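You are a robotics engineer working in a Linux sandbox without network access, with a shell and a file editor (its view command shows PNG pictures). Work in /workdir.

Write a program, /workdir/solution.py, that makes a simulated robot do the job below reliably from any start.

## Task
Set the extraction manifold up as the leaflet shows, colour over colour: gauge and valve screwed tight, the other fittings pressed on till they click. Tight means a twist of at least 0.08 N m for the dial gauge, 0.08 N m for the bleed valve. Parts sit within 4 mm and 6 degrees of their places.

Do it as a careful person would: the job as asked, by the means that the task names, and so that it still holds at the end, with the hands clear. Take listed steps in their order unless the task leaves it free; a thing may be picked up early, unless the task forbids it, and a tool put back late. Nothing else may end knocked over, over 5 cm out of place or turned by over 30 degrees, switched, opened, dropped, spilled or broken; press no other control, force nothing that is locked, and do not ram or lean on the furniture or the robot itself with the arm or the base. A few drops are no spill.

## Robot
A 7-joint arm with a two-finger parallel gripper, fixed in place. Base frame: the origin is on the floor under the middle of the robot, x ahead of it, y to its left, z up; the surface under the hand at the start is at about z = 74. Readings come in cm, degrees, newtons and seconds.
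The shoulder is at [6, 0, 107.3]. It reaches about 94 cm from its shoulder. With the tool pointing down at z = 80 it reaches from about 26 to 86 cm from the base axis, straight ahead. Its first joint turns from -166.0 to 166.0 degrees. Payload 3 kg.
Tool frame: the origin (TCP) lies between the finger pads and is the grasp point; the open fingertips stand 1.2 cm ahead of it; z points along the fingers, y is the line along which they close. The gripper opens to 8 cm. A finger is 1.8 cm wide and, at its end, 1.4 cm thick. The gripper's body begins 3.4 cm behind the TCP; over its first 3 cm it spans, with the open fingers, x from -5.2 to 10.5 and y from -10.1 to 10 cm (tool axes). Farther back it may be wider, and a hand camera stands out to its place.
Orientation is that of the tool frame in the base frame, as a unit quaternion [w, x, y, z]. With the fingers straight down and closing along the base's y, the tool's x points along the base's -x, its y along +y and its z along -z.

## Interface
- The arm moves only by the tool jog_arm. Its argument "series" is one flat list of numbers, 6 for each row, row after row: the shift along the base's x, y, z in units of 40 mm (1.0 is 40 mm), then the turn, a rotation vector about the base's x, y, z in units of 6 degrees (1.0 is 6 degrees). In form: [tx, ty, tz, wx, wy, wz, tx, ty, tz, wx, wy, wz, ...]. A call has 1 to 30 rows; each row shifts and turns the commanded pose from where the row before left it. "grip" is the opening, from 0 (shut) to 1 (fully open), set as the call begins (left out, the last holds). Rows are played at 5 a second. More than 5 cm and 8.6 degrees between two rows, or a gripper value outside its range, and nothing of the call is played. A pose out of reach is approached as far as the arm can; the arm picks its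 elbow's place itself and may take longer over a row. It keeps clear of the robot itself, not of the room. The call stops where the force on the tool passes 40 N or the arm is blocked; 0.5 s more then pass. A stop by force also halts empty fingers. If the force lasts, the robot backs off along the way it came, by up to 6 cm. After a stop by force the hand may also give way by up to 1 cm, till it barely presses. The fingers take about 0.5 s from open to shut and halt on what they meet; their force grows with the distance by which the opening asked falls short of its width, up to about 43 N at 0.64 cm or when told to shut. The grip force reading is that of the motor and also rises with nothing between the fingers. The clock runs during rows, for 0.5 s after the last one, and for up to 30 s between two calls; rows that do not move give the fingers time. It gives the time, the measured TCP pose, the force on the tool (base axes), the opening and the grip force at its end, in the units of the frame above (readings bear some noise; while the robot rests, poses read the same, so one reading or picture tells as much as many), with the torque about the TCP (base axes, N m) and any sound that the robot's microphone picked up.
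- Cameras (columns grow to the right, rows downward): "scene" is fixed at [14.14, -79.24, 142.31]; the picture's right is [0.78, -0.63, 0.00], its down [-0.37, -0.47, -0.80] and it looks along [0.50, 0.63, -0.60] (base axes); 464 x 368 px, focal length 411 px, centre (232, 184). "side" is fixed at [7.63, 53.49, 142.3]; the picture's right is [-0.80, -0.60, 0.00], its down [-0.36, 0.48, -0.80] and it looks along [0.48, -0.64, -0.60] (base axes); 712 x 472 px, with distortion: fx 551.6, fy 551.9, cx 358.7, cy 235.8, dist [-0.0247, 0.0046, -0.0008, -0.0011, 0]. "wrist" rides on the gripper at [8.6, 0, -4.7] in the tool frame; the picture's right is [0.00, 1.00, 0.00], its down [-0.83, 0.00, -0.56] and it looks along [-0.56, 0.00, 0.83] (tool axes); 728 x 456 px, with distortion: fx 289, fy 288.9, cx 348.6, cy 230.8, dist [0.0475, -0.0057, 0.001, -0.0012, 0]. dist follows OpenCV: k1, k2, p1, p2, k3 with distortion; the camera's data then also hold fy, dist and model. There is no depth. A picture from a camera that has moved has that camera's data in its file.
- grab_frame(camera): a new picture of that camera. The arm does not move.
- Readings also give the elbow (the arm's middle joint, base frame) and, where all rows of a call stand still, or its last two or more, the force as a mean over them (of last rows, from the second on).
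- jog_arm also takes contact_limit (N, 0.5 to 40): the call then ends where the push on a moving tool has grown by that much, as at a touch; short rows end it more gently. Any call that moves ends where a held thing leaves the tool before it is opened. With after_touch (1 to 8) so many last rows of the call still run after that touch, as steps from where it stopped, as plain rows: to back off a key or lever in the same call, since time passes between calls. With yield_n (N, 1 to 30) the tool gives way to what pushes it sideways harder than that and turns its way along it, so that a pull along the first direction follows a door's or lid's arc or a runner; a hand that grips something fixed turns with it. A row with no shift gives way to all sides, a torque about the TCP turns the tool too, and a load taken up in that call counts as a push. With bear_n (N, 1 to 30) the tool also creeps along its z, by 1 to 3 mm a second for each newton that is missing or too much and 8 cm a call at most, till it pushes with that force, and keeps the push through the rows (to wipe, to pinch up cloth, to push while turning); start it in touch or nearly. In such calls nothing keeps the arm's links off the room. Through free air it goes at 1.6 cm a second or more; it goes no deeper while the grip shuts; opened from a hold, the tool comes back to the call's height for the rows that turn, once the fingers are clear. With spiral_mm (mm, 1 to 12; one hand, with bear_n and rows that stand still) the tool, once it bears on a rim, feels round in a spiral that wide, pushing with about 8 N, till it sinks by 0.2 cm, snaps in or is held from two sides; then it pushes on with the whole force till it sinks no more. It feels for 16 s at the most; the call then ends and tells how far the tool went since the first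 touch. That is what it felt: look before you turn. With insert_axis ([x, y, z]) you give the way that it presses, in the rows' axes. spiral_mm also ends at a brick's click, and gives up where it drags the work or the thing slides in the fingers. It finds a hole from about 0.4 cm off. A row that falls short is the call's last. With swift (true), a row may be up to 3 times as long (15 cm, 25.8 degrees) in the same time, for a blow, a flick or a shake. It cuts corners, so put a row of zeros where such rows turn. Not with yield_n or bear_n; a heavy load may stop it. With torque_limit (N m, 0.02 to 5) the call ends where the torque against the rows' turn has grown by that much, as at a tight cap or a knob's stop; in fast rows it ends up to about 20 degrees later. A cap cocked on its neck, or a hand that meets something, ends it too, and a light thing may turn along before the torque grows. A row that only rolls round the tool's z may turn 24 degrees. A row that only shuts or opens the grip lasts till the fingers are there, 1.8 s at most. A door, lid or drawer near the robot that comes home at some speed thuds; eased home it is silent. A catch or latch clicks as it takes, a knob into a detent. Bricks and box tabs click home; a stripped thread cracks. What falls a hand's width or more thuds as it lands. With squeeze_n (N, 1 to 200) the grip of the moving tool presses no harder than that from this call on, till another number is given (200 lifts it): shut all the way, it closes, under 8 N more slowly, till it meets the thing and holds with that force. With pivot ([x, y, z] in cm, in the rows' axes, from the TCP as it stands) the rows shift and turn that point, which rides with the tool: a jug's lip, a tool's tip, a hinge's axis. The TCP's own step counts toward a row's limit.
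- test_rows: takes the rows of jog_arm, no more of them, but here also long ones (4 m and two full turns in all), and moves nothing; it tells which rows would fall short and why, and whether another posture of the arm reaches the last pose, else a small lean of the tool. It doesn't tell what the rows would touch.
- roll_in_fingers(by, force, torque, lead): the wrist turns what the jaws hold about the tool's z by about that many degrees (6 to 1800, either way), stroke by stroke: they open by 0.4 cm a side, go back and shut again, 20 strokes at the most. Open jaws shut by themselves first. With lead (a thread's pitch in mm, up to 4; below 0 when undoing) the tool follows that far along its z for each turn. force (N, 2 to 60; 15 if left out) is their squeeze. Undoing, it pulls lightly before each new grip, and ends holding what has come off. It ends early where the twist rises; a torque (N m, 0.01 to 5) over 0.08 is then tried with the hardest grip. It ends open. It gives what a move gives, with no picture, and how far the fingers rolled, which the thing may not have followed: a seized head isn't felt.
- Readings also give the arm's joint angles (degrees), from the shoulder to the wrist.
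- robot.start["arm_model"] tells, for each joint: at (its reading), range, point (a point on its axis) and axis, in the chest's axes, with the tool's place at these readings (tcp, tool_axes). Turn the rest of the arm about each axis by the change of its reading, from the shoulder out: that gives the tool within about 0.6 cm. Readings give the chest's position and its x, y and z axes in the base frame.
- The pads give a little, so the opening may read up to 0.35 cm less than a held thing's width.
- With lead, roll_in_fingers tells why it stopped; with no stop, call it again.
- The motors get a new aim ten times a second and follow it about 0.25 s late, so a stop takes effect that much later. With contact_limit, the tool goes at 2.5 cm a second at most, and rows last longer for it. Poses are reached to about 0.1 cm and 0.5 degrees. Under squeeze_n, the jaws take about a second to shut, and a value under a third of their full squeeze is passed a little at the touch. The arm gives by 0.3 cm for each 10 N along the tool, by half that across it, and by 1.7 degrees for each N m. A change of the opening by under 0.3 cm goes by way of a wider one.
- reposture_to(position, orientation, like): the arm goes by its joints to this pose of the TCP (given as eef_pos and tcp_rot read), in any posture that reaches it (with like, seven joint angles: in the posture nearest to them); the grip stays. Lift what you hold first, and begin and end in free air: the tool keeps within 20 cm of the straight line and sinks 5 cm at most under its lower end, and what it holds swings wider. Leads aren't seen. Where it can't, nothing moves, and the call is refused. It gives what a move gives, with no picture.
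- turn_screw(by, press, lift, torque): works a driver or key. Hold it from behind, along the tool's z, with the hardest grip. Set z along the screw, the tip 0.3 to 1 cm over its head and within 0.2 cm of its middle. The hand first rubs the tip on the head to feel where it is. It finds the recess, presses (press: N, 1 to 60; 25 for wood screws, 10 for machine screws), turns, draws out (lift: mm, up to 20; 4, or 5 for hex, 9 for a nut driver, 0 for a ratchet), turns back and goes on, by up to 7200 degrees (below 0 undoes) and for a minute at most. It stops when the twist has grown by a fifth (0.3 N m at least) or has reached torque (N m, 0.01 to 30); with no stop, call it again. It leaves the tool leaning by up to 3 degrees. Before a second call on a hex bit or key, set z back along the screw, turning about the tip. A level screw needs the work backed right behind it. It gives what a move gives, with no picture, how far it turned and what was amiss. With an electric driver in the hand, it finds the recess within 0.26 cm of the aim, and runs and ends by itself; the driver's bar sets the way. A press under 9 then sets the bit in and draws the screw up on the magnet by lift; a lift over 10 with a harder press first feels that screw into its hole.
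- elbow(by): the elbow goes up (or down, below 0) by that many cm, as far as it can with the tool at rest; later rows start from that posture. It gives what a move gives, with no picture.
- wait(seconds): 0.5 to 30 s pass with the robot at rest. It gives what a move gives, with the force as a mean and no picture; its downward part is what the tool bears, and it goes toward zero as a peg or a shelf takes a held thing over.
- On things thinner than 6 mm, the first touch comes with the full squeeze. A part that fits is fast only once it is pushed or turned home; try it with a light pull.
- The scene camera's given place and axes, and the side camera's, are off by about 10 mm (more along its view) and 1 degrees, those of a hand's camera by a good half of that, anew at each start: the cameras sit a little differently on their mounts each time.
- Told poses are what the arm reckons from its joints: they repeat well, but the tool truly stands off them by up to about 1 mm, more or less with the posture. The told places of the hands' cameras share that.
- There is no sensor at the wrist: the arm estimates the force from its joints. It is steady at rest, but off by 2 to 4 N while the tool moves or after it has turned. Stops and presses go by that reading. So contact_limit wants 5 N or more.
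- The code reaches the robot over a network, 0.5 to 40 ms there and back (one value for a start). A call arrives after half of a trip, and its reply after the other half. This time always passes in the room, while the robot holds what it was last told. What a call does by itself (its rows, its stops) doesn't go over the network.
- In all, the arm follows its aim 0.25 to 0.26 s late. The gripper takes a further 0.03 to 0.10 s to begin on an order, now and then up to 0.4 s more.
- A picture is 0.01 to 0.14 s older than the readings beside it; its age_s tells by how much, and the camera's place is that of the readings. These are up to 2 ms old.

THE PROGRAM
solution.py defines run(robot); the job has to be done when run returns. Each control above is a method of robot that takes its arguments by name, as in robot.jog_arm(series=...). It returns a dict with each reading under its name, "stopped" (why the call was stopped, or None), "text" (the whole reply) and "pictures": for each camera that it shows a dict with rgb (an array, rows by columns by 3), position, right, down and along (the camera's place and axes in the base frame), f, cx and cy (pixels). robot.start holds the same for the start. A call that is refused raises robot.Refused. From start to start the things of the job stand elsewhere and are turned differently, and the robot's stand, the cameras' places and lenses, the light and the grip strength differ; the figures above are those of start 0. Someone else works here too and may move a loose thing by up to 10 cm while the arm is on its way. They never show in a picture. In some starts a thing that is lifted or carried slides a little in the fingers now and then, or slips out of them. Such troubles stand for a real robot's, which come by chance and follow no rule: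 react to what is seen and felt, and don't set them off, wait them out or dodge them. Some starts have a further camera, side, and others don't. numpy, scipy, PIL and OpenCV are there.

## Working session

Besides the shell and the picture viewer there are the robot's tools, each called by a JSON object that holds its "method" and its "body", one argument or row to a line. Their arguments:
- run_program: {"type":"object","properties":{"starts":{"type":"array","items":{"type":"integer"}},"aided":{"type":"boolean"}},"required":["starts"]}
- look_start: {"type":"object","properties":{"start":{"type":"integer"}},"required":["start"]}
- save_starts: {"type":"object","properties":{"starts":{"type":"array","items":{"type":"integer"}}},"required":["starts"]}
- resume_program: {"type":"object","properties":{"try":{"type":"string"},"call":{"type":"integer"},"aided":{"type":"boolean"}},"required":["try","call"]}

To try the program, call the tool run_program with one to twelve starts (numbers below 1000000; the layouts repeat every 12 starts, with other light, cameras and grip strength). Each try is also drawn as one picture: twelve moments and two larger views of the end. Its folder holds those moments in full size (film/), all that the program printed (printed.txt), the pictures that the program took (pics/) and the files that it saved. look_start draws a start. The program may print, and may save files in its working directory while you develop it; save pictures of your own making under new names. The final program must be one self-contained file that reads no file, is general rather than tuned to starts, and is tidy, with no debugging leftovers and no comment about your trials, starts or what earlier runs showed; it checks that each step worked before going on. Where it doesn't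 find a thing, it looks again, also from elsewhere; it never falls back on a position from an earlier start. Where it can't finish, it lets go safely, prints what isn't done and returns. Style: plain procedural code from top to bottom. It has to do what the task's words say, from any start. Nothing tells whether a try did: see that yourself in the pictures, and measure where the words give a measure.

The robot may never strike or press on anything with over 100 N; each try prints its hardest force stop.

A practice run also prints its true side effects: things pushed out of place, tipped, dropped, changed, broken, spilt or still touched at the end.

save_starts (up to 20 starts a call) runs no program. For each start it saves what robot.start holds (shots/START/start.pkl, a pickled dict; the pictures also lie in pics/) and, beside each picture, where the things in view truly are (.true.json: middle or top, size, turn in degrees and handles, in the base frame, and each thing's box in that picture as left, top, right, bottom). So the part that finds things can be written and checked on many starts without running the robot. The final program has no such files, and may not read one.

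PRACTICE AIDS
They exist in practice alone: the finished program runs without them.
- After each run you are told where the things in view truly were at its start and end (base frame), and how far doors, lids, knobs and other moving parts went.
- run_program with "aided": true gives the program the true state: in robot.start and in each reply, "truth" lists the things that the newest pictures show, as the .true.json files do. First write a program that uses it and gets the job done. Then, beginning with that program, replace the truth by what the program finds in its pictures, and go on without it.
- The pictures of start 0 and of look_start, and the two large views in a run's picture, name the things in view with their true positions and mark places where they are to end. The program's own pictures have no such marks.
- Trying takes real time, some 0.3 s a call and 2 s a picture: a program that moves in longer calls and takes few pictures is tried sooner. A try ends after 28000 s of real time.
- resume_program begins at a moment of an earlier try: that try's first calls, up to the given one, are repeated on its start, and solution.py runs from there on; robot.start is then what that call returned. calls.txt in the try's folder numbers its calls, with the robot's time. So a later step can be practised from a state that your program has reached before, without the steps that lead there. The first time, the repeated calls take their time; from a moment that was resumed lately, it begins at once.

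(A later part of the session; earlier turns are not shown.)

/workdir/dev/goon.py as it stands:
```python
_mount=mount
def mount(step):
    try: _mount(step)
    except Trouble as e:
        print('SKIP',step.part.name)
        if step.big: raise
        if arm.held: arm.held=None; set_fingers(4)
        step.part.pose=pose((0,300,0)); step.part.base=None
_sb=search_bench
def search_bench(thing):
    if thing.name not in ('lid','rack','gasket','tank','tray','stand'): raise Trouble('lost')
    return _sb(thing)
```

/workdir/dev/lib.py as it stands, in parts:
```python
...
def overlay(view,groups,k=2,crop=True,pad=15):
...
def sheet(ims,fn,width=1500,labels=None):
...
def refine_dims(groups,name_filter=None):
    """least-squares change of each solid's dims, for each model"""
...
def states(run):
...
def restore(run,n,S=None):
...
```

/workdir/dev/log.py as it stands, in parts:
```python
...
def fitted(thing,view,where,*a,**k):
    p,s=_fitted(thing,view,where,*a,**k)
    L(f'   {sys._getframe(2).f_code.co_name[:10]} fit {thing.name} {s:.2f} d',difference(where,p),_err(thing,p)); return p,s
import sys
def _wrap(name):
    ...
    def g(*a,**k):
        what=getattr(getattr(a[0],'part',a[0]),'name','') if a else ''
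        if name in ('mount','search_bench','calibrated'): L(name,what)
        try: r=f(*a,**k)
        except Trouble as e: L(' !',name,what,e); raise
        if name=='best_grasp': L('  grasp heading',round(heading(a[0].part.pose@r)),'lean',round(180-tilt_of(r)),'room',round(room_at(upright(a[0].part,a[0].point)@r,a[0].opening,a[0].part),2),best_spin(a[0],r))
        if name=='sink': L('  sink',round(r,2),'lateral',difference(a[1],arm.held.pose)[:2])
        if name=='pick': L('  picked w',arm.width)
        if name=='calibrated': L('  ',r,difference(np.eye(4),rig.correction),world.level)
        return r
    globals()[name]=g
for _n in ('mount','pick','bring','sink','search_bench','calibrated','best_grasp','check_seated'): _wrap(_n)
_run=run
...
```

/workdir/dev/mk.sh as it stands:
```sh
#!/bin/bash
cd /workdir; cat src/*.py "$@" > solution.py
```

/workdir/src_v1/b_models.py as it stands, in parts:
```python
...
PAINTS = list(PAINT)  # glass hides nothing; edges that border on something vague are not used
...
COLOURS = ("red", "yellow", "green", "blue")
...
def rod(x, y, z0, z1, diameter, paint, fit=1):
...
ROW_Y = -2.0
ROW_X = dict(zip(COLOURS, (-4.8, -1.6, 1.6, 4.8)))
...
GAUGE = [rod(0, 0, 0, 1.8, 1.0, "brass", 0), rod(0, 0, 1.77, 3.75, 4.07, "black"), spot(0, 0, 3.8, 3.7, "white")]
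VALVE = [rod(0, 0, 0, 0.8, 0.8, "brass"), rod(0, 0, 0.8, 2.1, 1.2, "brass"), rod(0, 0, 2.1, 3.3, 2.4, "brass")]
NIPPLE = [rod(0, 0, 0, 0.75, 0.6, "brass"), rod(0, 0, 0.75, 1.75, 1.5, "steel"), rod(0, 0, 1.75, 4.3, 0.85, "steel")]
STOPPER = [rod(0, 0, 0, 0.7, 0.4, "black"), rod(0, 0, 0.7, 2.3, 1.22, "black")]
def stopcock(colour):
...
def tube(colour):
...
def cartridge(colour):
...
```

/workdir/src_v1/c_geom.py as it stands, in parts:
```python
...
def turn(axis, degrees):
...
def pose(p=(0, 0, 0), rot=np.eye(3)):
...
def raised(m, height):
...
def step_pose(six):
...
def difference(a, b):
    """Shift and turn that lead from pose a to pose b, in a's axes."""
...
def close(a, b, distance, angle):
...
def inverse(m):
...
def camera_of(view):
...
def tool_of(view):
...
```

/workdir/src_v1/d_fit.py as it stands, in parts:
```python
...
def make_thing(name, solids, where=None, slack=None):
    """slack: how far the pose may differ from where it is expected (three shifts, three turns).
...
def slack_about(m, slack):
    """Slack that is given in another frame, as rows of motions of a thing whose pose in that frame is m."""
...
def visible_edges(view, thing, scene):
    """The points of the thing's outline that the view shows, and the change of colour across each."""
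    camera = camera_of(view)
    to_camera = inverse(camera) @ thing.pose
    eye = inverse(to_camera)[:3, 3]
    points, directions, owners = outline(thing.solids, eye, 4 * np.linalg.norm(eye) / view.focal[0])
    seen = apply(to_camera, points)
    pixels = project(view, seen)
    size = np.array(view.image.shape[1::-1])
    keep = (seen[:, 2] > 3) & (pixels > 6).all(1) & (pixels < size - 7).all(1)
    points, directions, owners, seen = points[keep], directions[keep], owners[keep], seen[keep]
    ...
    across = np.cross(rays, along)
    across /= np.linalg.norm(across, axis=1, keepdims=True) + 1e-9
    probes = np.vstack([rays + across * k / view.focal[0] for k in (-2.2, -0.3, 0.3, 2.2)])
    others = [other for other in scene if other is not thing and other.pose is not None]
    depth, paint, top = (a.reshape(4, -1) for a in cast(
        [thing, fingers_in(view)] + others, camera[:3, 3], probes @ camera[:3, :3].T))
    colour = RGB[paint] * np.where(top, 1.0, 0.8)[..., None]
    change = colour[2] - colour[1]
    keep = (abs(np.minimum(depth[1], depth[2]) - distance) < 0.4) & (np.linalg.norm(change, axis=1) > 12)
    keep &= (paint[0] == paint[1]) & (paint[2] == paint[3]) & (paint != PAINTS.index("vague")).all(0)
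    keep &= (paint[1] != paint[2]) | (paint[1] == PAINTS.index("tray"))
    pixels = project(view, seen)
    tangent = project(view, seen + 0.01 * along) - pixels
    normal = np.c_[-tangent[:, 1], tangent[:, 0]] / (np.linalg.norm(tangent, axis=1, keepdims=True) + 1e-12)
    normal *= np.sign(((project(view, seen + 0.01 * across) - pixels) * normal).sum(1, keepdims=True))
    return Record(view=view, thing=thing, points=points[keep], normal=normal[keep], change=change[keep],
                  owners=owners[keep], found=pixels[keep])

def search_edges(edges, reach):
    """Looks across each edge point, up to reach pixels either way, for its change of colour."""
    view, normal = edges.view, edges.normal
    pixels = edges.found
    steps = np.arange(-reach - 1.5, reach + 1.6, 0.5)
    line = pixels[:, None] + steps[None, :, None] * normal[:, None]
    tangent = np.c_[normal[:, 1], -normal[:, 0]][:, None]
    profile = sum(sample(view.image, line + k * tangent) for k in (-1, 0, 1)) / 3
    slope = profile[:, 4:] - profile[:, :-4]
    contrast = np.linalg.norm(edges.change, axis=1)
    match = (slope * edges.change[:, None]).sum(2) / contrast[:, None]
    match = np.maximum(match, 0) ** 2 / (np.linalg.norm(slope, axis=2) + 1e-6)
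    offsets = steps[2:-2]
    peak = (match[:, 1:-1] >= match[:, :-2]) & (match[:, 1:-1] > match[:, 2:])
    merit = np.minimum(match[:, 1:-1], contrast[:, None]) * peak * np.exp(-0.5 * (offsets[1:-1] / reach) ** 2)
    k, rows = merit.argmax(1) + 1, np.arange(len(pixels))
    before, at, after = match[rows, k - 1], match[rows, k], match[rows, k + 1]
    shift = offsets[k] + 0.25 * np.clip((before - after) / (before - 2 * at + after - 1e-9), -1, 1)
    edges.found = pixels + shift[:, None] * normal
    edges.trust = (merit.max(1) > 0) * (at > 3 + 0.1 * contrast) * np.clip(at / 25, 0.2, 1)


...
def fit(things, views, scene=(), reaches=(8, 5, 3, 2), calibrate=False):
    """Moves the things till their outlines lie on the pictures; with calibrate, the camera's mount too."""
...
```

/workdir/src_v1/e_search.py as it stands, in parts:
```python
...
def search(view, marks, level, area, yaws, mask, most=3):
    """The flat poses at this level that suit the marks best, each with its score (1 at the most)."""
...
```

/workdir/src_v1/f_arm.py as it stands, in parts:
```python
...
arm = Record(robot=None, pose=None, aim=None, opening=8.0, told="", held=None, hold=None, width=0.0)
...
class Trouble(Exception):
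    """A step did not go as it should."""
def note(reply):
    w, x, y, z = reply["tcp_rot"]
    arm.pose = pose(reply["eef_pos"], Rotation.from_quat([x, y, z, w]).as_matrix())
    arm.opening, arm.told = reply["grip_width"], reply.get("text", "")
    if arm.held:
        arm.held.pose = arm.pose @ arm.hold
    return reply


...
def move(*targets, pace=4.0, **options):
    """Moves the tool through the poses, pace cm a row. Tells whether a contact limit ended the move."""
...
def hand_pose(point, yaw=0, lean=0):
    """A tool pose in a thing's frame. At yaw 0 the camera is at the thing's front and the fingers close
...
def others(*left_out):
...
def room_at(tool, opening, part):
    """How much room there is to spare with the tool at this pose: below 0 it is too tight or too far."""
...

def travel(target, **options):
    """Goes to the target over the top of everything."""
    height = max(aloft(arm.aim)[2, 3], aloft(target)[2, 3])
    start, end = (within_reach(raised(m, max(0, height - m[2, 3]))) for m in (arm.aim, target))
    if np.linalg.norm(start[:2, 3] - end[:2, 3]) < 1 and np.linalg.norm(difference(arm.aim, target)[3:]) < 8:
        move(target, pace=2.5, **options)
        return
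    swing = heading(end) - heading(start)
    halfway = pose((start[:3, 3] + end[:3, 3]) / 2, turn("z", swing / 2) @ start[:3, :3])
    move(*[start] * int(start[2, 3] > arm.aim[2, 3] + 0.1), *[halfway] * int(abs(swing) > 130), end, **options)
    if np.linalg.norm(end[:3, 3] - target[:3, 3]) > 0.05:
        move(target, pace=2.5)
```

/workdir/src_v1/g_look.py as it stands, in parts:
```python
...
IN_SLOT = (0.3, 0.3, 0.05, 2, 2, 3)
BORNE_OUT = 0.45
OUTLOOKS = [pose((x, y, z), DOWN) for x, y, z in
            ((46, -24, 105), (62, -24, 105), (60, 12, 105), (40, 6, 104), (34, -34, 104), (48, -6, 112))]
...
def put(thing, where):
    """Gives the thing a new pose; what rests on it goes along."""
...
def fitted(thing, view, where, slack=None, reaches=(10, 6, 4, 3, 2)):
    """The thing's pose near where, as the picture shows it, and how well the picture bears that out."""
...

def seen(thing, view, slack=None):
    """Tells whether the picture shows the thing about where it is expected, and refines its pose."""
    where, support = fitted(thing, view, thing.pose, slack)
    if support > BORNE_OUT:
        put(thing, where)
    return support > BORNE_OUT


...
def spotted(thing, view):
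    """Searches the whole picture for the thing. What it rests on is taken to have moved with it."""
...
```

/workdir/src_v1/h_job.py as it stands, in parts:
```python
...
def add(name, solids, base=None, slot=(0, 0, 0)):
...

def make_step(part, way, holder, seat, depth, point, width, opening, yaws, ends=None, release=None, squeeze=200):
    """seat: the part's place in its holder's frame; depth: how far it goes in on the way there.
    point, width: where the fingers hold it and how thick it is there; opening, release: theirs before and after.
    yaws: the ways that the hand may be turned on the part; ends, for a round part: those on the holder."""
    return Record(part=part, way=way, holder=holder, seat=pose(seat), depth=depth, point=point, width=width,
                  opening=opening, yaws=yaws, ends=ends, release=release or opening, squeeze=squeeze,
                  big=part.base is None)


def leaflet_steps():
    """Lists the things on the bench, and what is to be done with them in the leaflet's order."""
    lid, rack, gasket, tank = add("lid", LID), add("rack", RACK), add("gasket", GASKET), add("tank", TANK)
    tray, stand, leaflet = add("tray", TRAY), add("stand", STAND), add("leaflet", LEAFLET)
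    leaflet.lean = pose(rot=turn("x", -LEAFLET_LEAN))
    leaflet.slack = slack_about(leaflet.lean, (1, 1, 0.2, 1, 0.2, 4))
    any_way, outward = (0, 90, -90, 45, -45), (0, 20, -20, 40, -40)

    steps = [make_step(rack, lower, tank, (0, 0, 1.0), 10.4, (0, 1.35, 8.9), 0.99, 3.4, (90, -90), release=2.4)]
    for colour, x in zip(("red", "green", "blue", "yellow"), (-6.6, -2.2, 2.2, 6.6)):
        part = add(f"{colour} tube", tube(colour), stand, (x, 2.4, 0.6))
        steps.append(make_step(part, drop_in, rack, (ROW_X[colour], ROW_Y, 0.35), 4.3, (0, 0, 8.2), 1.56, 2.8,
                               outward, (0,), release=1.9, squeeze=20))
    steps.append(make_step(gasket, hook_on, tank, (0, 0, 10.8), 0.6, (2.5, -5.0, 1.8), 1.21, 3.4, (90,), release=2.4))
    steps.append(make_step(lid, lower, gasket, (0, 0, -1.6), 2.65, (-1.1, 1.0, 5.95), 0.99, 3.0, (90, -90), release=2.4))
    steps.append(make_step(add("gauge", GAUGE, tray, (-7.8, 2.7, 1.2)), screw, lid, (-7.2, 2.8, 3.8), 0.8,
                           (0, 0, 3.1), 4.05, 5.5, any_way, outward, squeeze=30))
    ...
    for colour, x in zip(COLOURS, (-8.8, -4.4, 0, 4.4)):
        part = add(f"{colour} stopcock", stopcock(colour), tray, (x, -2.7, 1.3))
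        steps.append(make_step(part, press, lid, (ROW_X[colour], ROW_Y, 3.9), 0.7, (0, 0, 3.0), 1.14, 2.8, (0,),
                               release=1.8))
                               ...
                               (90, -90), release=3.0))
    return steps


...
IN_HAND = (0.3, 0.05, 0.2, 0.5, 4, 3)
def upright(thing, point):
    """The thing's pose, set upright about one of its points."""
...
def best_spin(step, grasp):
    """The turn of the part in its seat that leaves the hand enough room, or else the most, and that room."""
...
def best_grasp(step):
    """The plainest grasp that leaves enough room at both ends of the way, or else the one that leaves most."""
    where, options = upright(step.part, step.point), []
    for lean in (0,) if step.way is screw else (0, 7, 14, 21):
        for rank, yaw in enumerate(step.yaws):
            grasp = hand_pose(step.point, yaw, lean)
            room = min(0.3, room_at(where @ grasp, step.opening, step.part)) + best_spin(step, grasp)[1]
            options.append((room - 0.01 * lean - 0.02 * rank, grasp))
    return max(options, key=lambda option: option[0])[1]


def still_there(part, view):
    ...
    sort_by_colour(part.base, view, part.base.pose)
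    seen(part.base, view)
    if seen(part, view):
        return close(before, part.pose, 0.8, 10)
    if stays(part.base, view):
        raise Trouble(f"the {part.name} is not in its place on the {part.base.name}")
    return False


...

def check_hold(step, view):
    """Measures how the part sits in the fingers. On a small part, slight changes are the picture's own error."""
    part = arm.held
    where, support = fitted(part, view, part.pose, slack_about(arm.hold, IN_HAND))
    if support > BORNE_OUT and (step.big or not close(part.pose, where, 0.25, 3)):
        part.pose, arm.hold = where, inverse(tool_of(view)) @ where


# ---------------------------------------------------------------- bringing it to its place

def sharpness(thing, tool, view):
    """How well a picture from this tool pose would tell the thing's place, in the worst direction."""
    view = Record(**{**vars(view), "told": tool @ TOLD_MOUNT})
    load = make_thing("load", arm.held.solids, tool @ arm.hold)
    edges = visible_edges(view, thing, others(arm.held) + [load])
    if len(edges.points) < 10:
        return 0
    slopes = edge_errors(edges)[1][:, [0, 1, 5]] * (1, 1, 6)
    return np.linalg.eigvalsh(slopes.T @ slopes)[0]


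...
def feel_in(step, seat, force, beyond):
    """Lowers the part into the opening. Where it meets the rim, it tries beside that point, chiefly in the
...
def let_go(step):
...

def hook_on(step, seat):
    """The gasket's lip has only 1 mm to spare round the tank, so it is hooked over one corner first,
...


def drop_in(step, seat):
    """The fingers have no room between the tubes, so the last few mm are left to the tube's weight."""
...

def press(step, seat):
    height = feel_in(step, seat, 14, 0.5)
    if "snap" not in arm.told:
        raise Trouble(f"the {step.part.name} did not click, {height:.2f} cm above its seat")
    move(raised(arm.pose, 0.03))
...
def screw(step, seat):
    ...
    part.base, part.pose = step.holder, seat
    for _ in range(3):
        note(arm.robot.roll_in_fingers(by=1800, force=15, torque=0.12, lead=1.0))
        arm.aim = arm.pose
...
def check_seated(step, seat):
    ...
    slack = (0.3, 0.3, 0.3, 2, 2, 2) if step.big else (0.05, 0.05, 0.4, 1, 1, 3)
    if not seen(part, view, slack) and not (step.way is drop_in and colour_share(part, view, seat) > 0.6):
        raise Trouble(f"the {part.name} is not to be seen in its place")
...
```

```bash
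cd /workdir && python3 - <<'E'
import re
p='src/d_fit.py'; s=open(p).read()
s=s.replace('''    keep = (abs(np.minimum(depth[1], depth[2]) - distance) < 0.4) & (np.linalg.norm(change, axis=1) > 12)
''','''    shiny = (paint[1:3] == PAINTS.index("steel")).any(0) & (np.linalg.norm(change, axis=1) < 60)
    keep = (abs(np.minimum(depth[1], depth[2]) - distance) < 0.4) & (shiny | (np.linalg.norm(change, axis=1) > 12))
    change[shiny] = 0
''')
s=s.replace('''"""The points of the thing's outline that the view shows, and the change of colour across each."""''','''"""The points of the thing's outline that the view shows, and the change of colour across each
    (zero for steel against grey, which may be the lighter or the darker)."""''')
s=s.replace('''    match = (slope * edges.change[:, None]).sum(2) / contrast[:, None]
    match = np.maximum(match, 0) ** 2 / (np.linalg.norm(slope, axis=2) + 1e-6)
''','''    steepness = np.linalg.norm(slope, axis=2) + 1e-6
    match = np.maximum((slope * edges.change[:, None]).sum(2) / (contrast[:, None] + 1e-6), 0) ** 2 / steepness
    match, contrast = np.where(contrast[:, None] > 0, match, steepness), np.where(contrast > 0, contrast, 20)
''')
open(p,'w').write(s)
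E
cat > dev/t22.py <<'E'
import sys; sys.path.insert(0,'dev')
from lib import *
G=[];ims=[]
for run in ('019_start1','019_start3','019_start4','019_start5','019_start6'):
    S=states(run); out=[]
    for n,s in S.items():
        if not 185<n<300 or s['held']: continue
        v,T,tr=restore(run,n,S); t=T['nipple']; t.pose=T['tray'].pose@t.slot; t.base=T['tray']
        seen(T['tray'],v)
        d=np.linalg.norm(camera_of(v)[:3,3]-t.pose[:3,3])
        if d>27: continue
        trial=make_thing('nipple',t.solids,t.pose,(0.05,0.05,0.02,0.3,0.3,1)); g=fit([trial],[v],others(t),(4,3,2))
        if not g: continue
        p,sp=fitted(t,v,t.pose); p2,sp2=fitted(t,v,t.pose@pose((-2.4,-2,0)))
        out.append(f'{d:.0f}:{sp:.2f}/{sp2:.2f}({np.linalg.norm(difference(t.pose,p)[:2]):.2f})'); G+=g
        if len(out)%6==1: ims.append(overlay(v,g,4))
    print(run,*out)
refine_dims(G); sheet(ims,'o.png')
E
python3 dev/t22.py
```

```text
019_start1 26:0.51/0.01(0.03) 16:0.71/0.12(0.02) 26:0.69/0.00(0.02) 26:0.75/0.00(0.02) 26:0.74/0.00(0.02) 18:0.72/0.00(0.01) 26:0.61/0.01(0.03) 15:0.65/0.00(0.03) 21:0.59/0.02(0.01) 19:0.76/0.00(0.04)
019_start3 26:0.49/0.00(0.02) 16:0.64/0.03(0.03) 25:0.70/0.00(0.03) 25:0.59/0.00(0.02) 25:0.61/0.00(0.03) 18:0.78/0.00(0.07) 26:0.67/0.01(0.03) 15:0.70/0.00(0.03) 19:0.63/0.05(0.02)
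019_start4 27:0.34/0.00(0.02) 17:0.65/0.00(0.03) 26:0.67/0.00(0.02) 26:0.61/0.00(0.02) 26:0.45/0.00(0.02) 19:0.52/0.00(0.02) 27:0.38/0.01(0.02) 16:0.63/0.00(0.02) 21:0.49/0.00(0.34) 19:0.63/0.00(0.03)
019_start5 25:0.87/0.00(0.03) 15:0.66/0.03(0.02) 25:0.70/0.00(0.03) 25:0.60/0.00(0.03) 25:0.79/0.01(0.03) 17:0.67/0.00(0.05) 25:0.74/0.07(0.03) 14:0.54/0.00(0.14) 20:0.79/0.01(0.06) 18:0.65/0.00(0.04)
019_start6 27:0.60/0.03(0.05) 17:0.72/0.06(0.04) 27:0.65/0.00(0.02) 27:0.70/0.00(0.01) 27:0.70/0.00(0.01) 19:0.21/0.00(0.08) 27:0.32/0.01(0.02) 16:0.68/0.00(0.00) 21:0.53/0.01(0.35) 19:0.44/0.00(0.03)
nipple      1 steel   n= 678 ok=0.87 [-0.   -0.01  0.77  1.76  1.49  1.5 ]  d [-0.   -0.01  0.02  0.01 -0.01 -0.  ]  rms 0.44
nipple      2 steel   n= 787 ok=0.86 [-0.03 -0.05  1.74  4.34  0.83  0.85]  d [-0.03 -0.05 -0.01  0.04 -0.02 -0.  ]  rms 0.51
```

View /workdir/o.png

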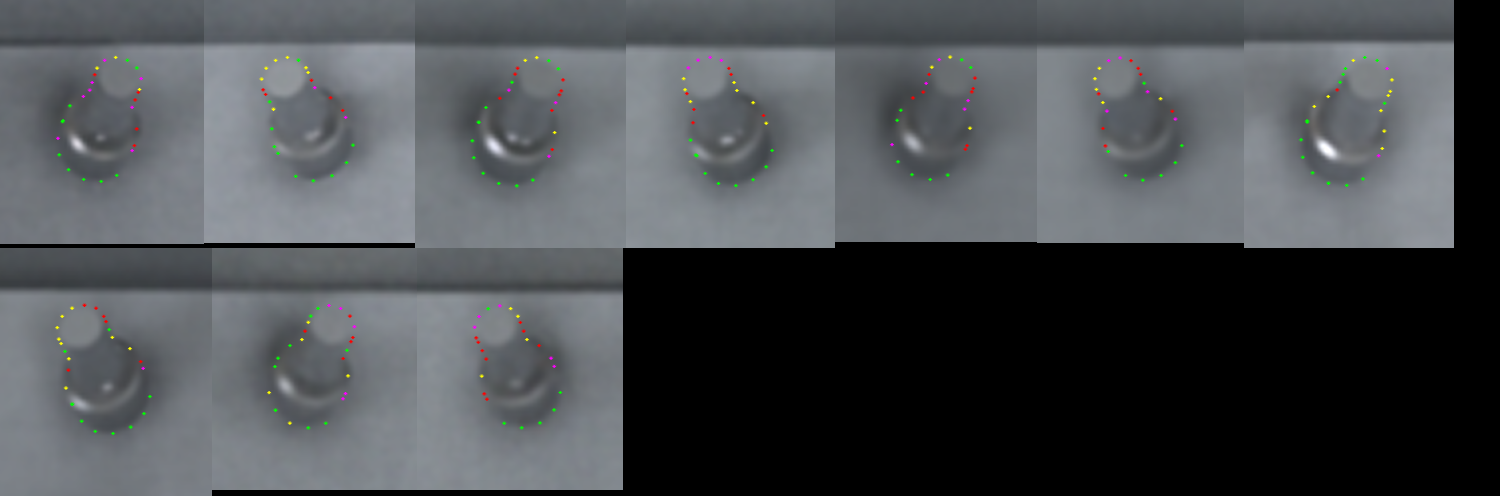

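```bash
cd /workdir && python3 - <<'E'
def sub(p,a,b,n=1):
    s=open(p).read(); assert s.count(a)>=1,(p,a); open(p,'w').write(s.replace(a,b))
sub('src/b_models.py','VALVE = [rod(0, 0, 0, 0.8, 0.8, "brass"), rod(0, 0, 0.8, 2.1, 1.2, "brass"), rod(0, 0, 2.1, 3.3, 2.4, "brass")]','VALVE = [rod(0, 0, 0, 0.8, 0.7, "brass", 0), rod(0, 0, 0.8, 2.1, 1.25, "brass"), rod(0, 0, 2.1, 3.3, 2.4, "brass")]')
sub('src/f_arm.py','''    arm.opening, arm.told = reply["grip_width"], reply.get("text", "")
''','''    arm.opening = reply["grip_width"]
    arm.told += reply.get("text", "")
''')
sub('src/f_arm.py','''def travel(target, **options):
    """Goes to the target over the top of everything."""''','''def approach(target, **options):
    if move(target, pace=2.5, contact_limit=15, **options):
        raise Trouble("the hand met something on its way")


def travel(target, **options):
    """Goes to the target over the top of everything."""''')
sub('src/f_arm.py','''        move(target, pace=2.5, **options)
        return''','''        approach(target, **options)
        return''')
sub('src/f_arm.py','''        move(target, pace=2.5)
''','''        approach(target)
''')
p='src/h_job.py'
sub(p,'''def make_step(part, way, holder, seat, depth, point, width, opening, yaws, ends=None, release=None, squeeze=200):
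    """seat: the part's place in its holder's frame; depth: how far it goes in on the way there.
    point, width: where the fingers hold it and how thick it is there; opening, release: theirs before and after.
    yaws: the ways that the hand may be turned on the part; ends, for a round part: those on the holder."""
    return Record(part=part, way=way, holder=holder, seat=pose(seat), depth=depth, point=point, width=width,
                  opening=opening, yaws=yaws, ends=ends, release=release or opening, squeeze=squeeze,
                  big=part.base is None)
''','''def holds_at(point, yaws, leans=(0, 7, 14, 21)):
    """Tool poses on a part, the plainest first."""
    return [hand_pose(point, yaw, lean) for lean in leans for yaw in yaws]


def make_step(part, way, holder, seat, depth, grasps, width, opening, ends=None, release=None, squeeze=200):
    """seat: the part's place in its holder's frame; depth: how far it goes in on the way there.
    width: its thickness where it is grasped; opening, release: that of the fingers before and after.
    ends, for a round part: the ways that the hand may be turned on the holder."""
    return Record(part=part, way=way, holder=holder, seat=pose(seat), depth=depth, grasps=grasps, width=width,
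                  point=grasps[0][:3, 3], opening=opening, ends=ends, release=release or opening, squeeze=squeeze,
                  big=part.base is None)
''')
s=open(p).read(); a=s.index('    steps = [make_step(rack'); b=s.index('    return steps\n')
s=s[:a]+'''    steps = [make_step(rack, lower, tank, (0, 0, 1.0), 10.4, holds_at((0, 1.35, 8.7), (90, -90)), 0.99, 3.4,
                       release=2.4)]
    for colour, x in zip(("red", "green", "blue", "yellow"), (-6.6, -2.2, 2.2, 6.6)):
        part = add(f"{colour} tube", tube(colour), stand, (x, 2.4, 0.6))
        steps.append(make_step(part, drop_in, rack, (ROW_X[colour], ROW_Y, 0.35), 4.3, holds_at((0, 0, 8.2), outward),
                               1.56, 2.8, (0,), release=1.9, squeeze=20))
    steps.append(make_step(gasket, hook_over, tank, (0, 0, 10.8), 0.6, holds_at((2.5, -5.0, 1.8), (90,)), 1.21, 3.4,
                           release=2.4))
    steps.append(make_step(lid, hook_in, gasket, (0, 0, -1.6), 2.65, holds_at((-0.25, 0.95, 5.35), (90, -90)), 0.99,
                           1.9, release=1.6))
    steps.append(make_step(add("gauge", GAUGE, tray, (-7.8, 2.7, 1.2)), screw, lid, (-7.2, 2.8, 3.8), 0.8,
                           holds_at((0, 0, 3.1), any_way, (0,)), 4.05, 5.5, outward, squeeze=30))
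    steps.append(make_step(add("valve", VALVE, tray, (0, 2.7, 1.2)), screw, lid, (3.4, 2.8, 3.8), 0.8,
                           holds_at((0, 0, 3.5), any_way, (0,)), 2.31, 3.6, outward, squeeze=30))
    nipple = add("nipple", NIPPLE, tray, (4.4, 2.7, 1.2))
    nipple.slack = (0.04, 0.04, 0.03, 0.3, 0.3, 1)
    steps.append(make_step(nipple, press, lid, (8.4, 2.8, 3.9), 0.7, holds_at((0, 0, 3.1), any_way), 1.34, 2.8,
                           any_way, release=2.2))
    for name, y, x in (("left stopper", -2.7, -8.0), ("right stopper", 2.7, 8.0)):
        steps.append(make_step(add(name, STOPPER, tray, (8.8, y, 1.3)), press, lid, (x, ROW_Y, 3.9), 0.7,
                               holds_at((0, 0, 2.15), any_way), 1.12, 2.8, any_way, release=1.9))
    for colour, x in zip(COLOURS, (-8.8, -4.4, 0, 4.4)):
        part = add(f"{colour} stopcock", stopcock(colour), tray, (x, -2.7, 1.3))
        part.slack = (0.3, 0.3, 0.05, 1, 1, 0.2)
        grasps = holds_at((0, 0, 3.6), (0,), (0, 7)) + holds_at((0, 0, 4.25), (90, -90, 60, -60))
        steps.append(make_step(part, press, lid, (ROW_X[colour], ROW_Y, 3.9), 0.7, grasps, 1.14, 2.4, release=1.55))
    for colour, x in zip(COLOURS, (-6.6, -2.2, 2.2, 6.6)):
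        part = add(f"{colour} cartridge", cartridge(colour), stand, (x, -2.4, 0.6))
        steps.append(make_step(part, press, lid, (ROW_X[colour], ROW_Y, 7.15), 0.6, holds_at((0, 0, 5.6), outward),
                               1.45, 3.3, (90, -90), release=3.0))
'''+s[b:]
open(p,'w').write(s)
sub(p,'''    where, options = upright(step.part, step.point), []
    for lean in (0,) if step.way is screw else (0, 7, 14, 21):
        for rank, yaw in enumerate(step.yaws):
            grasp = hand_pose(step.point, yaw, lean)
            room = min(0.3, room_at(where @ grasp, step.opening, step.part)) + best_spin(step, grasp)[1]
            options.append((room - 0.01 * lean - 0.02 * rank, grasp))
    return max(options, key=lambda option: option[0])[1]
''','''    where = upright(step.part, step.point)
    rooms = [min(0.3, room_at(where @ grasp, step.opening, step.part)) + best_spin(step, grasp)[1]
             for grasp in step.grasps]
    return step.grasps[int(np.argmax(rooms - 0.015 * np.arange(len(rooms))))]
''')
sub(p,'''    seen(part.base, view)
    if seen(part, view):
        return close(before, part.pose, 0.8, 10)
''','''    if not seen(part.base, view):
        spotted(part.base, view)
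    if seen(part, view, least=FAINT):
        return close(before, part.pose, 0.8, 10)
''')
sub('src/g_look.py','''def seen(thing, view, slack=None):
    """Tells whether the picture shows the thing about where it is expected, and refines its pose."""
    where, support = fitted(thing, view, thing.pose, slack)
    if support > BORNE_OUT:
        put(thing, where)
    return support > BORNE_OUT
''','''def seen(thing, view, slack=None, least=BORNE_OUT):
    """Tells whether the picture shows the thing about where it is expected, and refines its pose."""
    where, support = fitted(thing, view, thing.pose, slack)
    if support > BORNE_OUT:
        put(thing, where)
    return support > least
''')
sub('src/g_look.py','BORNE_OUT = 0.45\n','BORNE_OUT, FAINT = 0.45, 0.2\n')
s=open(p).read(); a=s.index('def check_hold'); b=s.index('# ---------------------------------------------------------------- bringing')
s=s[:a]+'''def check_hold(step, view):
    """Measures how the part sits in the fingers: it may have slid or swivelled between them.
    On a small part, slight changes are the picture's own error."""
    part, tool = arm.held, tool_of(view)
    slack = slack_about(arm.hold, IN_HAND if step.big else (0.06, 0.1, 0.4, 0.05, 2, 3))
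    where, support = fitted(part, view, part.pose, slack)
    if support < 0.6:
        for drop in 0.5, 1.0, -0.5:
            other, better = fitted(part, view, raised(part.pose, -drop), slack)
            if better > support + 0.1:
                where, support = other, better
    if support > BORNE_OUT:
        change = difference(np.eye(4), inverse(tool) @ where @ inverse(arm.hold))
        if not step.big:
            change[abs(change) < (0.2, np.inf, 0.17, np.inf, 3, 2.5)] = 0
        arm.hold = step_pose(change) @ arm.hold
        part.pose = tool @ arm.hold


'''+s[b:]
a=s.index('def hook_on'); b=s.index('def drop_in')
s=s[:a]+'''def tipped(seat, corner, outward, height, tilts):
    """The tool pose that holds the part tipped down toward its front right corner."""
    tilt = pose(corner, turn("y", tilts[0]) @ turn("x", tilts[1])) @ pose(np.negative(corner))
    return seat @ pose((outward[0], -outward[1], height)) @ tilt @ inverse(arm.hold)


def hook_over(step, seat):
    """The gasket's lip has only 1 mm to spare round the tank, so it is hooked over one corner first,
    drawn up against the two walls there, and then laid flat."""
    corner = (10.6, -5.35, 0)
    travel(tipped(seat, corner, (0.4, 0.4), 1.2, (1.5, 3)))
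    for outward, height, tilts in ((0.4, 0.15, (1.5, 3)), (-0.25, 0.15, (1.5, 3)), (-0.25, 0.25, (0, 0))):
        move(tipped(seat, corner, (outward, outward), height, tilts), pace=0.2, contact_limit=12)
    middle = arm.held.pose @ pose((0.12, -0.12, 0)) @ inverse(arm.hold)
    move(middle, raised(middle, -0.4), pace=0.1, contact_limit=8)
    if arm.held.pose[2, 3] - seat[2, 3] > 0.4:
        raise Trouble("the gasket does not go over the rim")
    let_go(step)


def hook_in(step, seat):
    """The lid's legs have as little to spare inside the tank. One leg goes in and is drawn to the end wall,
    then the second; both are drawn to the front wall, and then the other two clear the back."""
    corner = (8.9, -3.65, 0)
    travel(tipped(seat, corner, (-0.35, -0.35), 3.2, (3.5, 9)))
    for outward, tilts in (((-0.35, -0.35), (3.5, 9)), ((0.17, -0.35), (3.5, 9)), ((0.17, -0.35), (0, 9)),
                           ((0.05, 0.25), (0, 9)), ((0.05, 0.3), (0, 0))):
        move(tipped(seat, corner, outward, 1.7, tilts), pace=0.2, contact_limit=14)
    move(tipped(seat, corner, (0, 0.1), 1.0, (0, 0)), pace=0.2, contact_limit=14)
    move(tipped(seat, corner, (0, 0.1), -0.25, (0, 0)), pace=0.3, contact_limit=15)
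    if arm.held.pose[2, 3] - seat[2, 3] > 0.4:
        raise Trouble("the lid does not go into the tank")
    let_go(step)


'''+s[b:]
open(p,'w').write(s)
sub(p,'''    height = feel_in(step, seat, 14, 0.5)
    if "snap" not in arm.told:
''','''    arm.told = ""
    height = feel_in(step, seat, 14, 0.5)
    if "snap" not in arm.told:
        move(raised(arm.pose, -1.0), pace=0.15, contact_limit=25)
    if "snap" not in arm.told:
''')
sub(p,'''    for _ in range(3):
        note(arm.robot.roll''','''    arm.told = ""
    for _ in range(3):
        note(arm.robot.roll''')
sub(p,'if not seen(part, view, slack) and not','if not seen(part, view, slack, BORNE_OUT if step.big else FAINT) and not')
sub('dev/log.py',"    L(f'   {sys._getframe(2)","    if not(thing.name in ('tray','stand') and s>0.6 and np.linalg.norm(difference(where,p)[:3])<0.3): L(f'   {sys._getframe(2)")
sub('dev/log.py',"        if name=='pick':","        if name in('hook_in','hook_over'): L('  hooked',difference(a[1],a[0].part.pose))\n        if name=='pick':")
sub('dev/log.py',"'best_grasp','check_seated')","'best_grasp','check_seated','hook_in','hook_over')")
E
cat > dev/ev.sh <<'E'
#!/bin/bash
# events of runs
for r in "$@"; do r=${r#runs/}; echo "== $r $(tail -1 /workdir/runs/$r/log.txt)"; python3 /workdir/dev/ev.py $r; done
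E
cat > dev/ev.py <<'E'
import sys,re,numpy as np
L=open(f'/workdir/runs/{sys.argv[1]}/log.txt').read().splitlines(); W=int(sys.argv[2]) if len(sys.argv)>2 else 150
cur=None; sinks=0; out=[]
for l in L:
    m=re.match(r'\[(\d+)\|\d+\] mount (.*)',l)
    if m: cur=m[2]; sinks=0; continue
    show=' ! ' in l or 'thud' in l or 'pop' in l or 'crack' in l or 'left the tool' in l or '40 N' in l or ('search_bench' in l and cur) or ' * ' in l
    if 'TEXT' in l: show=False
    if ' sink ' in l: sinks+=1; show=sinks in(2,7)
    m=re.search(r'TRUTH (.*?) \[',l)
    if m and m[1]!=cur: show=True
    m=re.search(r'(pick|bring|check_seat|stays|still_ther) fit (.*?) (\d\.\d\d) d \[(.*?)\]',l)
    if m:
        d=np.array(m[4].split(),float); s=float(m[3])
        if m[1] in('pick','bring','check_seat') and m[2]==cur and (s<0.35 or abs(d[:3]).max()>0.28 or abs(d[3:]).max()>3): show=True
        if m[1] in('stays','still_ther') and (s<0.45 or abs(d[:3]).max()>0.5): show=True
    m=re.search(r'room (-?[\d.]+)',l)
    if m and float(m[1])<-0.3: show=True
    if show: out.append(re.sub(r'\s+',' ',re.sub(r'jog_arm stopped in row \d*: the force on the tool changed.*tool got','touch',l.replace('np.float64','')))[:W]+f' <{cur}>')
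print('\n'.join(out[:int(sys.argv[3]) if len(sys.argv)>3 else 14])+(f'\n..{len(out)} lines' if len(out)>14 else ''))
E
chmod +x dev/ev.sh; dev/mk.sh dev/log.py dev/goon.py; python3 -c "import solution"; rm -f log.txt states.pkl
```

```text
(no output)
```

{"method": "run_program", "body": {
  "starts": [1,2,3,5],
  "aided": true
}}

```text
start 1: the program crashed; ended at 27 s after 18 calls; force stops 0; side effects: none; picture: runs/020_start1/film.png
truly, at the start (base frame, cm): manifold tank middle [54.4, -11.4, 79.7], turned -95.0 degrees; collection rack middle [69.3, 13.5, 78.9], turned -90.0 degrees; tank gasket middle [47.6, 17.5, 74.5], turned -102.0 degrees; manifold lid middle [69.1, -39.1, 77.0], turned -96.0 degrees; red banded tube middle [85.1, 14.2, 78.9], turned -95.0 degrees; yellow banded tube middle [85.9, 23.0, 78.9], turned -95.0 degrees; green banded tube middle [84.7, 9.8, 78.9], turned -95.0 degrees; blue banded tube middle [85.5, 18.6, 78.9], turned -95.0 degrees; dial gauge middle [58.0, -30.1, 77.1], turned -101.0 degrees; bleed valve middle [56.5, -37.8, 76.9], turned -101.0 degrees; hose nipple middle [55.7, -42.1, 77.4], turned -101.0 degrees; port stopper middle [49.5, -45.4, 76.5], turned -101.0 degrees; port stopper middle [54.8, -46.4, 76.5], turned -101.0 degrees; red stopcock middle [51.6, -32.4, 77.2], turned -101.0 degrees; yellow stopcock middle [49.9, -41.0, 77.2], turned -101.0 degrees; green stopcock middle [52.4, -28.1, 77.2], turned -101.0 degrees
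truly, at the end (base frame, cm): manifold tank middle [54.4, -11.4, 79.7], turned -95.0 degrees; collection rack middle [69.3, 13.5, 78.9], turned -90.0 degrees; tank gasket middle [47.6, 17.5, 74.5], turned -102.0 degrees; manifold lid middle [69.1, -39.1, 77.0], turned -96.0 degrees; red banded tube middle [85.1, 14.2, 78.9], turned -95.0 degrees; yellow banded tube middle [85.9, 23.0, 78.9], turned -95.0 degrees; green banded tube middle [84.7, 9.8, 78.9], turned -95.0 degrees; blue banded tube middle [85.5, 18.6, 78.9], turned -95.0 degrees; dial gauge middle [58.0, -30.1, 77.1], turned -101.0 degrees; bleed valve middle [56.5, -37.8, 76.9], turned -101.0 degrees; hose nipple middle [55.7, -42.1, 77.4], turned -101.0 degrees; port stopper middle [49.5, -45.4, 76.5], turned -101.0 degrees; port stopper middle [54.8, -46.4, 76.5], turned -101.0 degrees; red stopcock middle [51.6, -32.4, 77.2], turned -101.0 degrees; yellow stopcock middle [49.9, -41.0, 77.2], turned -101.0 degrees; green stopcock middle [52.4, -28.1, 77.2], turned -101.0 degrees
Traceback (most recent call last):
  File "solution.py", line 1233, in run
    t0=_time.process_time(); _run(_Proxy(robot)); L('end cpu',_time.process_time()-t0)
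                             ~~~~^^^^^^^^^^^^^^^
  File "solution.py", line 1169, in run
    survey(world.things[0])
    ~~~~~~^^^^^^^^^^^^^^^^^
  File "solution.py", line 837, in survey
    spotted(thing, view)
    ~~~~~~~^^^^^^^^^^^^^
  File "solution.py", line 774, in spotted
    where, support = max(fits, key=lambda result: result[1], default=(None, 0))
                     ~~~^^^^^^^^^^^^^^^^^^^^^^^^^^^^^^^^^^^^^^^^^^^^^^^^^^^^^^^
  File "solution.py", line 774, in <lambda>
    where, support = max(fits, key=lambda result: result[1], default=(None, 0))
                                                  ~~~~~~^^^
TypeError: 'NoneType' object is not subscriptable

start 2: the program crashed; ended at 22 s after 16 calls; force stops 0; side effects: none; picture: runs/020_start2/film.png
truly, at the start (base frame, cm): manifold tank middle [59.5, -10.9, 79.7], turned -74.0 degrees; collection rack middle [69.2, 14.8, 78.9], turned -90.0 degrees; tank gasket middle [55.1, 19.0, 74.5], turned -102.0 degrees; manifold lid middle [70.8, -39.0, 77.0], turned -94.0 degrees; red banded tube middle [83.9, 11.1, 78.9], turned -84.0 degrees; yellow banded tube middle [83.0, 19.9, 78.9], turned -84.0 degrees; green banded tube middle [84.3, 6.7, 78.9], turned -84.0 degrees; blue banded tube middle [83.4, 15.5, 78.9], turned -84.0 degrees; dial gauge middle [49.2, -28.7, 77.1], turned -71.0 degrees; bleed valve middle [51.7, -36.1, 76.9], turned -71.0 degrees; hose nipple middle [53.1, -40.3, 77.4], turned -71.0 degrees; port stopper middle [49.4, -46.2, 76.5], turned -71.0 degrees; port stopper middle [54.5, -44.4, 76.5], turned -71.0 degrees; red stopcock middle [44.8, -33.8, 77.2], turned -71.0 degrees; yellow stopcock middle [47.6, -42.1, 77.2], turned -71.0 degrees;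 green stopcock middle [43.4, -29.6, 77.2], turned -71.0 degrees
truly, at the end (base frame, cm): manifold tank middle [59.5, -10.9, 79.7], turned -74.0 degrees; collection rack middle [69.2, 14.8, 78.9], turned -90.0 degrees; tank gasket middle [55.1, 19.0, 74.5], turned -102.0 degrees; manifold lid middle [70.8, -39.0, 77.0], turned -94.0 degrees; red banded tube middle [83.9, 11.1, 78.9], turned -84.0 degrees; yellow banded tube middle [83.0, 19.9, 78.9], turned -84.0 degrees; green banded tube middle [84.3, 6.7, 78.9], turned -84.0 degrees; blue banded tube middle [83.4, 15.5, 78.9], turned -84.0 degrees; dial gauge middle [49.2, -28.7, 77.1], turned -71.0 degrees; bleed valve middle [51.7, -36.1, 76.9], turned -71.0 degrees; hose nipple middle [53.1, -40.3, 77.4], turned -71.0 degrees; port stopper middle [49.4, -46.2, 76.5], turned -71.0 degrees; port stopper middle [54.5, -44.4, 76.5], turned -71.0 degrees; red stopcock middle [44.8, -33.8, 77.2], turned -71.0 degrees; yellow stopcock middle [47.6, -42.1, 77.2], turned -71.0 degrees; green stopcock middle [43.4, -29.6, 77.2], turned -71.0 degrees
Traceback (most recent call last):
  File "solution.py", line 1233, in run
    t0=_time.process_time(); _run(_Proxy(robot)); L('end cpu',_time.process_time()-t0)
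                             ~~~~^^^^^^^^^^^^^^^
  File "solution.py", line 1169, in run
    survey(world.things[0])
    ~~~~~~^^^^^^^^^^^^^^^^^
  File "solution.py", line 837, in survey
    spotted(thing, view)
    ~~~~~~~^^^^^^^^^^^^^
  File "solution.py", line 774, in spotted
    where, support = max(fits, key=lambda result: result[1], default=(None, 0))
                     ~~~^^^^^^^^^^^^^^^^^^^^^^^^^^^^^^^^^^^^^^^^^^^^^^^^^^^^^^^
  File "solution.py", line 774, in <lambda>
    where, support = max(fits, key=lambda result: result[1], default=(None, 0))
                                                  ~~~~~~^^^
TypeError: 'NoneType' object is not subscriptable

start 3: the program crashed; ended at 27 s after 18 calls; force stops 0; side effects: none; picture: runs/020_start3/film.png
truly, at the start (base frame, cm): manifold tank middle [59.6, -10.2, 79.7], turned -94.0 degrees; collection rack middle [68.4, 15.3, 78.9], turned -88.0 degrees; tank gasket middle [43.1, 10.4, 74.5], turned -94.0 degrees; manifold lid middle [67.9, -38.7, 77.0], turned -114.0 degrees; red banded tube middle [86.0, 16.9, 78.9], turned -71.0 degrees; yellow banded tube middle [83.0, 25.1, 78.9], turned -71.0 degrees; green banded tube middle [87.5, 12.7, 78.9], turned -71.0 degrees; blue banded tube middle [84.5, 21.0, 78.9], turned -71.0 degrees; dial gauge middle [52.6, -28.2, 77.1], turned -102.0 degrees; bleed valve middle [50.9, -35.8, 76.9], turned -102.0 degrees; hose nipple middle [50.0, -40.1, 77.4], turned -102.0 degrees; port stopper middle [43.8, -43.3, 76.5], turned -102.0 degrees; port stopper middle [49.1, -44.4, 76.5], turned -102.0 degrees; red stopcock middle [46.2, -30.3, 77.2], turned -102.0 degrees; yellow stopcock middle [44.3, -38.9, 77.2], turned -102.0 degrees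; green stopcock middle [47.1, -26.0, 77.2], turned -102.0 degrees
truly, at the end (base frame, cm): manifold tank middle [59.6, -10.2, 79.7], turned -94.0 degrees; collection rack middle [68.4, 15.3, 78.9], turned -88.0 degrees; tank gasket middle [43.1, 10.4, 74.5], turned -94.0 degrees; manifold lid middle [67.9, -38.7, 77.0], turned -114.0 degrees; red banded tube middle [86.0, 16.9, 78.9], turned -71.0 degrees; yellow banded tube middle [83.0, 25.1, 78.9], turned -71.0 degrees; green banded tube middle [87.5, 12.7, 78.9], turned -71.0 degrees; blue banded tube middle [84.5, 21.0, 78.9], turned -71.0 degrees; dial gauge middle [52.6, -28.2, 77.1], turned -102.0 degrees; bleed valve middle [50.9, -35.8, 76.9], turned -102.0 degrees; hose nipple middle [50.0, -40.1, 77.4], turned -102.0 degrees; port stopper middle [43.8, -43.3, 76.5], turned -102.0 degrees; port stopper middle [49.1, -44.4, 76.5], turned -102.0 degrees; red stopcock middle [46.2, -30.3, 77.2], turned -102.0 degrees; yellow stopcock middle [44.3, -38.9, 77.2], turned -102.0 degrees; green stopcock middle [47.1, -26.0, 77.2], turned -102.0 degrees
Traceback (most recent call last):
  File "solution.py", line 1233, in run
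    t0=_time.process_time(); _run(_Proxy(robot)); L('end cpu',_time.process_time()-t0)
                             ~~~~^^^^^^^^^^^^^^^
  File "solution.py", line 1169, in run
    survey(world.things[0])
    ~~~~~~^^^^^^^^^^^^^^^^^
  File "solution.py", line 837, in survey
    spotted(thing, view)
    ~~~~~~~^^^^^^^^^^^^^
  File "solution.py", line 774, in spotted
    where, support = max(fits, key=lambda result: result[1], default=(None, 0))
                     ~~~^^^^^^^^^^^^^^^^^^^^^^^^^^^^^^^^^^^^^^^^^^^^^^^^^^^^^^^
  File "solution.py", line 774, in <lambda>
    where, support = max(fits, key=lambda result: result[1], default=(None, 0))
                                                  ~~~~~~^^^
TypeError: 'NoneType' object is not subscriptable

start 5: the program crashed; ended at 42 s after 22 calls; force stops 0; side effects: none; picture: runs/020_start5/film.png
truly, at the start (base frame, cm): manifold tank middle [58.1, -11.5, 79.7], turned -109.0 degrees; collection rack middle [69.1, 16.0, 78.9], turned -100.0 degrees; tank gasket middle [44.4, 15.9, 74.5], turned -84.0 degrees; manifold lid middle [71.4, -38.7, 77.0], turned -92.0 degrees; red banded tube middle [86.0, 13.3, 78.9], turned -77.0 degrees; yellow banded tube middle [84.0, 21.8, 78.9], turned -77.0 degrees; green banded tube middle [87.0, 9.0, 78.9], turned -77.0 degrees; blue banded tube middle [85.0, 17.6, 78.9], turned -77.0 degrees; dial gauge middle [58.3, -31.2, 77.1], turned -111.0 degrees; bleed valve middle [55.5, -38.5, 76.9], turned -111.0 degrees; hose nipple middle [53.9, -42.6, 77.4], turned -111.0 degrees; port stopper middle [47.2, -44.7, 76.5], turned -111.0 degrees; port stopper middle [52.3, -46.7, 76.5], turned -111.0 degrees; red stopcock middle [51.7, -32.3, 77.2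], turned -111.0 degrees; yellow stopcock middle [48.5, -40.5, 77.2], turned -111.0 degrees; green stopcock middle [53.3, -28.2, 77.2], turned -111.0 degrees
truly, at the end (base frame, cm): manifold tank middle [58.1, -11.5, 79.7], turned -109.0 degrees; collection rack middle [69.1, 16.0, 78.9], turned -100.0 degrees; tank gasket middle [44.4, 15.9, 74.5], turned -84.0 degrees; manifold lid middle [71.4, -38.7, 77.0], turned -92.0 degrees; red banded tube middle [86.0, 13.3, 78.9], turned -77.0 degrees; yellow banded tube middle [84.0, 21.8, 78.9], turned -77.0 degrees; green banded tube middle [87.0, 9.0, 78.9], turned -77.0 degrees; blue banded tube middle [85.0, 17.6, 78.9], turned -77.0 degrees; dial gauge middle [58.3, -31.2, 77.1], turned -111.0 degrees; bleed valve middle [55.5, -38.5, 76.9], turned -111.0 degrees; hose nipple middle [53.9, -42.6, 77.4], turned -111.0 degrees; port stopper middle [47.2, -44.7, 76.5], turned -111.0 degrees; port stopper middle [52.3, -46.7, 76.5], turned -111.0 degrees; red stopcock middle [51.7, -32.3, 77.2], turned -111.0 degrees; yellow stopcock middle [48.5, -40.5, 77.2], turned -111.0 degrees; green stopcock middle [53.3, -28.2, 77.2], turned -111.0 degrees
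Traceback (most recent call last):
  File "solution.py", line 1233, in run
    t0=_time.process_time(); _run(_Proxy(robot)); L('end cpu',_time.process_time()-t0)
                             ~~~~^^^^^^^^^^^^^^^
  File "solution.py", line 1169, in run
    survey(world.things[0])
    ~~~~~~^^^^^^^^^^^^^^^^^
  File "solution.py", line 837, in survey
    spotted(thing, view)
    ~~~~~~~^^^^^^^^^^^^^
  File "solution.py", line 774, in spotted
    where, support = max(fits, key=lambda result: result[1], default=(None, 0))
                     ~~~^^^^^^^^^^^^^^^^^^^^^^^^^^^^^^^^^^^^^^^^^^^^^^^^^^^^^^^
  File "solution.py", line 774, in <lambda>
    where, support = max(fits, key=lambda result: result[1], default=(None, 0))
                                                  ~~~~~~^^^
TypeError: 'NoneType' object is not subscriptable
```

```bash
cd /workdir && sed -i "s/_err(thing,p)); return p,s/_err(thing,p))\n    return p,s/" dev/log.py && grep -n -A4 '^def fitted' dev/log.py | cut -c1-120; dev/mk.sh dev/log.py dev/goon.py; python3 -m pyflakes solution.py 2>/dev/null | head
```

```text
37:def fitted(thing,view,where,*a,**k):
38-    p,s=_fitted(thing,view,where,*a,**k)
39-    if not(thing.name in ('tray','stand') and s>0.6 and np.linalg.norm(difference(where,p)[:3])<0.3): L(f'   {sys._ge
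40-    return p,s
41-import sys
```

{"method": "run_program", "body": {
  "starts": [5],
  "aided": true
}}

```text
start 5: the program ran to its end; ended at 994 s after 545 calls; force stops 0; side effects: spe cartridge green on the floor; picture: runs/021_start5/film.png
truly, at the start (base frame, cm): manifold tank middle [58.1, -11.5, 79.7], turned -109.0 degrees; collection rack middle [69.1, 16.0, 78.9], turned -100.0 degrees; tank gasket middle [44.4, 15.9, 74.5], turned -84.0 degrees; manifold lid middle [71.4, -38.7, 77.0], turned -92.0 degrees; red banded tube middle [86.0, 13.3, 78.9], turned -77.0 degrees; yellow banded tube middle [84.0, 21.8, 78.9], turned -77.0 degrees; green banded tube middle [87.0, 9.0, 78.9], turned -77.0 degrees; blue banded tube middle [85.0, 17.6, 78.9], turned -77.0 degrees; dial gauge middle [58.3, -31.2, 77.1], turned -111.0 degrees; bleed valve middle [55.5, -38.5, 76.9], turned -111.0 degrees; hose nipple middle [53.9, -42.6, 77.4], turned -111.0 degrees; port stopper middle [47.2, -44.7, 76.5], turned -111.0 degrees; port stopper middle [52.3, -46.7, 76.5], turned -111.0 degrees; red stopcock middle [51.7, -32.3, 77.2], turned -111.0 degrees; yellow stopcock middle [48.5, -40.5, 77.2], turned -111.0 degrees; green stopcock middle [53.3, -28.2, 77.2], turned -111.0 degrees
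truly, at the end (base frame, cm): manifold tank middle [58.2, -11.5, 79.7], turned -109.0 degrees; collection rack middle [58.2, -11.4, 79.9], turned -110.0 degrees; tank gasket middle [58.0, -11.6, 85.3], turned -109.0 degrees; manifold lid middle [28.0, -43.7, 79.7], turned -134.0 degrees; red banded tube middle [57.9, -6.3, 79.7], turned -153.0 degrees; yellow banded tube middle [56.8, -9.1, 79.7], turned -109.0 degrees; green banded tube middle [55.8, -12.2, 79.7], turned -107.0 degrees; blue banded tube middle [54.8, -15.2, 79.7], turned -109.0 degrees; dial gauge middle [34.0, -39.1, 76.6], turned -65.0 degrees; bleed valve middle [26.6, -46.6, 75.8], turned -137.0 degrees; hose nipple middle [23.5, -50.5, 75.2], turned -134.0 degrees; port stopper middle [35.4, -39.9, 81.2], turned 0.0 degrees; port stopper middle [24.4, -51.4, 79.9], turned -133.0 degrees; red stopcock middle [33.8, -42.7, 81.0], turned -134.0 degrees; yellow stopcock middle [31.6, -45.1, 80.8], turned -134.0 degrees; green stopcock middle [29.4, -47.4, 80.5], turned -134.0 degrees
Once more: the red tube is not in its place on the stand.
Once more: the fingers did not get round the green tube.
Once more: the green cartridge does not go into its place.
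Once more: the lid is nowhere to be seen.
Once more: the lid is nowhere to be seen.
SKIP green cartridge
Once more: the lid is nowhere to be seen.
Once more: the lid is nowhere to be seen.
Once more: the lid is nowhere to be seen.
SKIP blue cartridge
```

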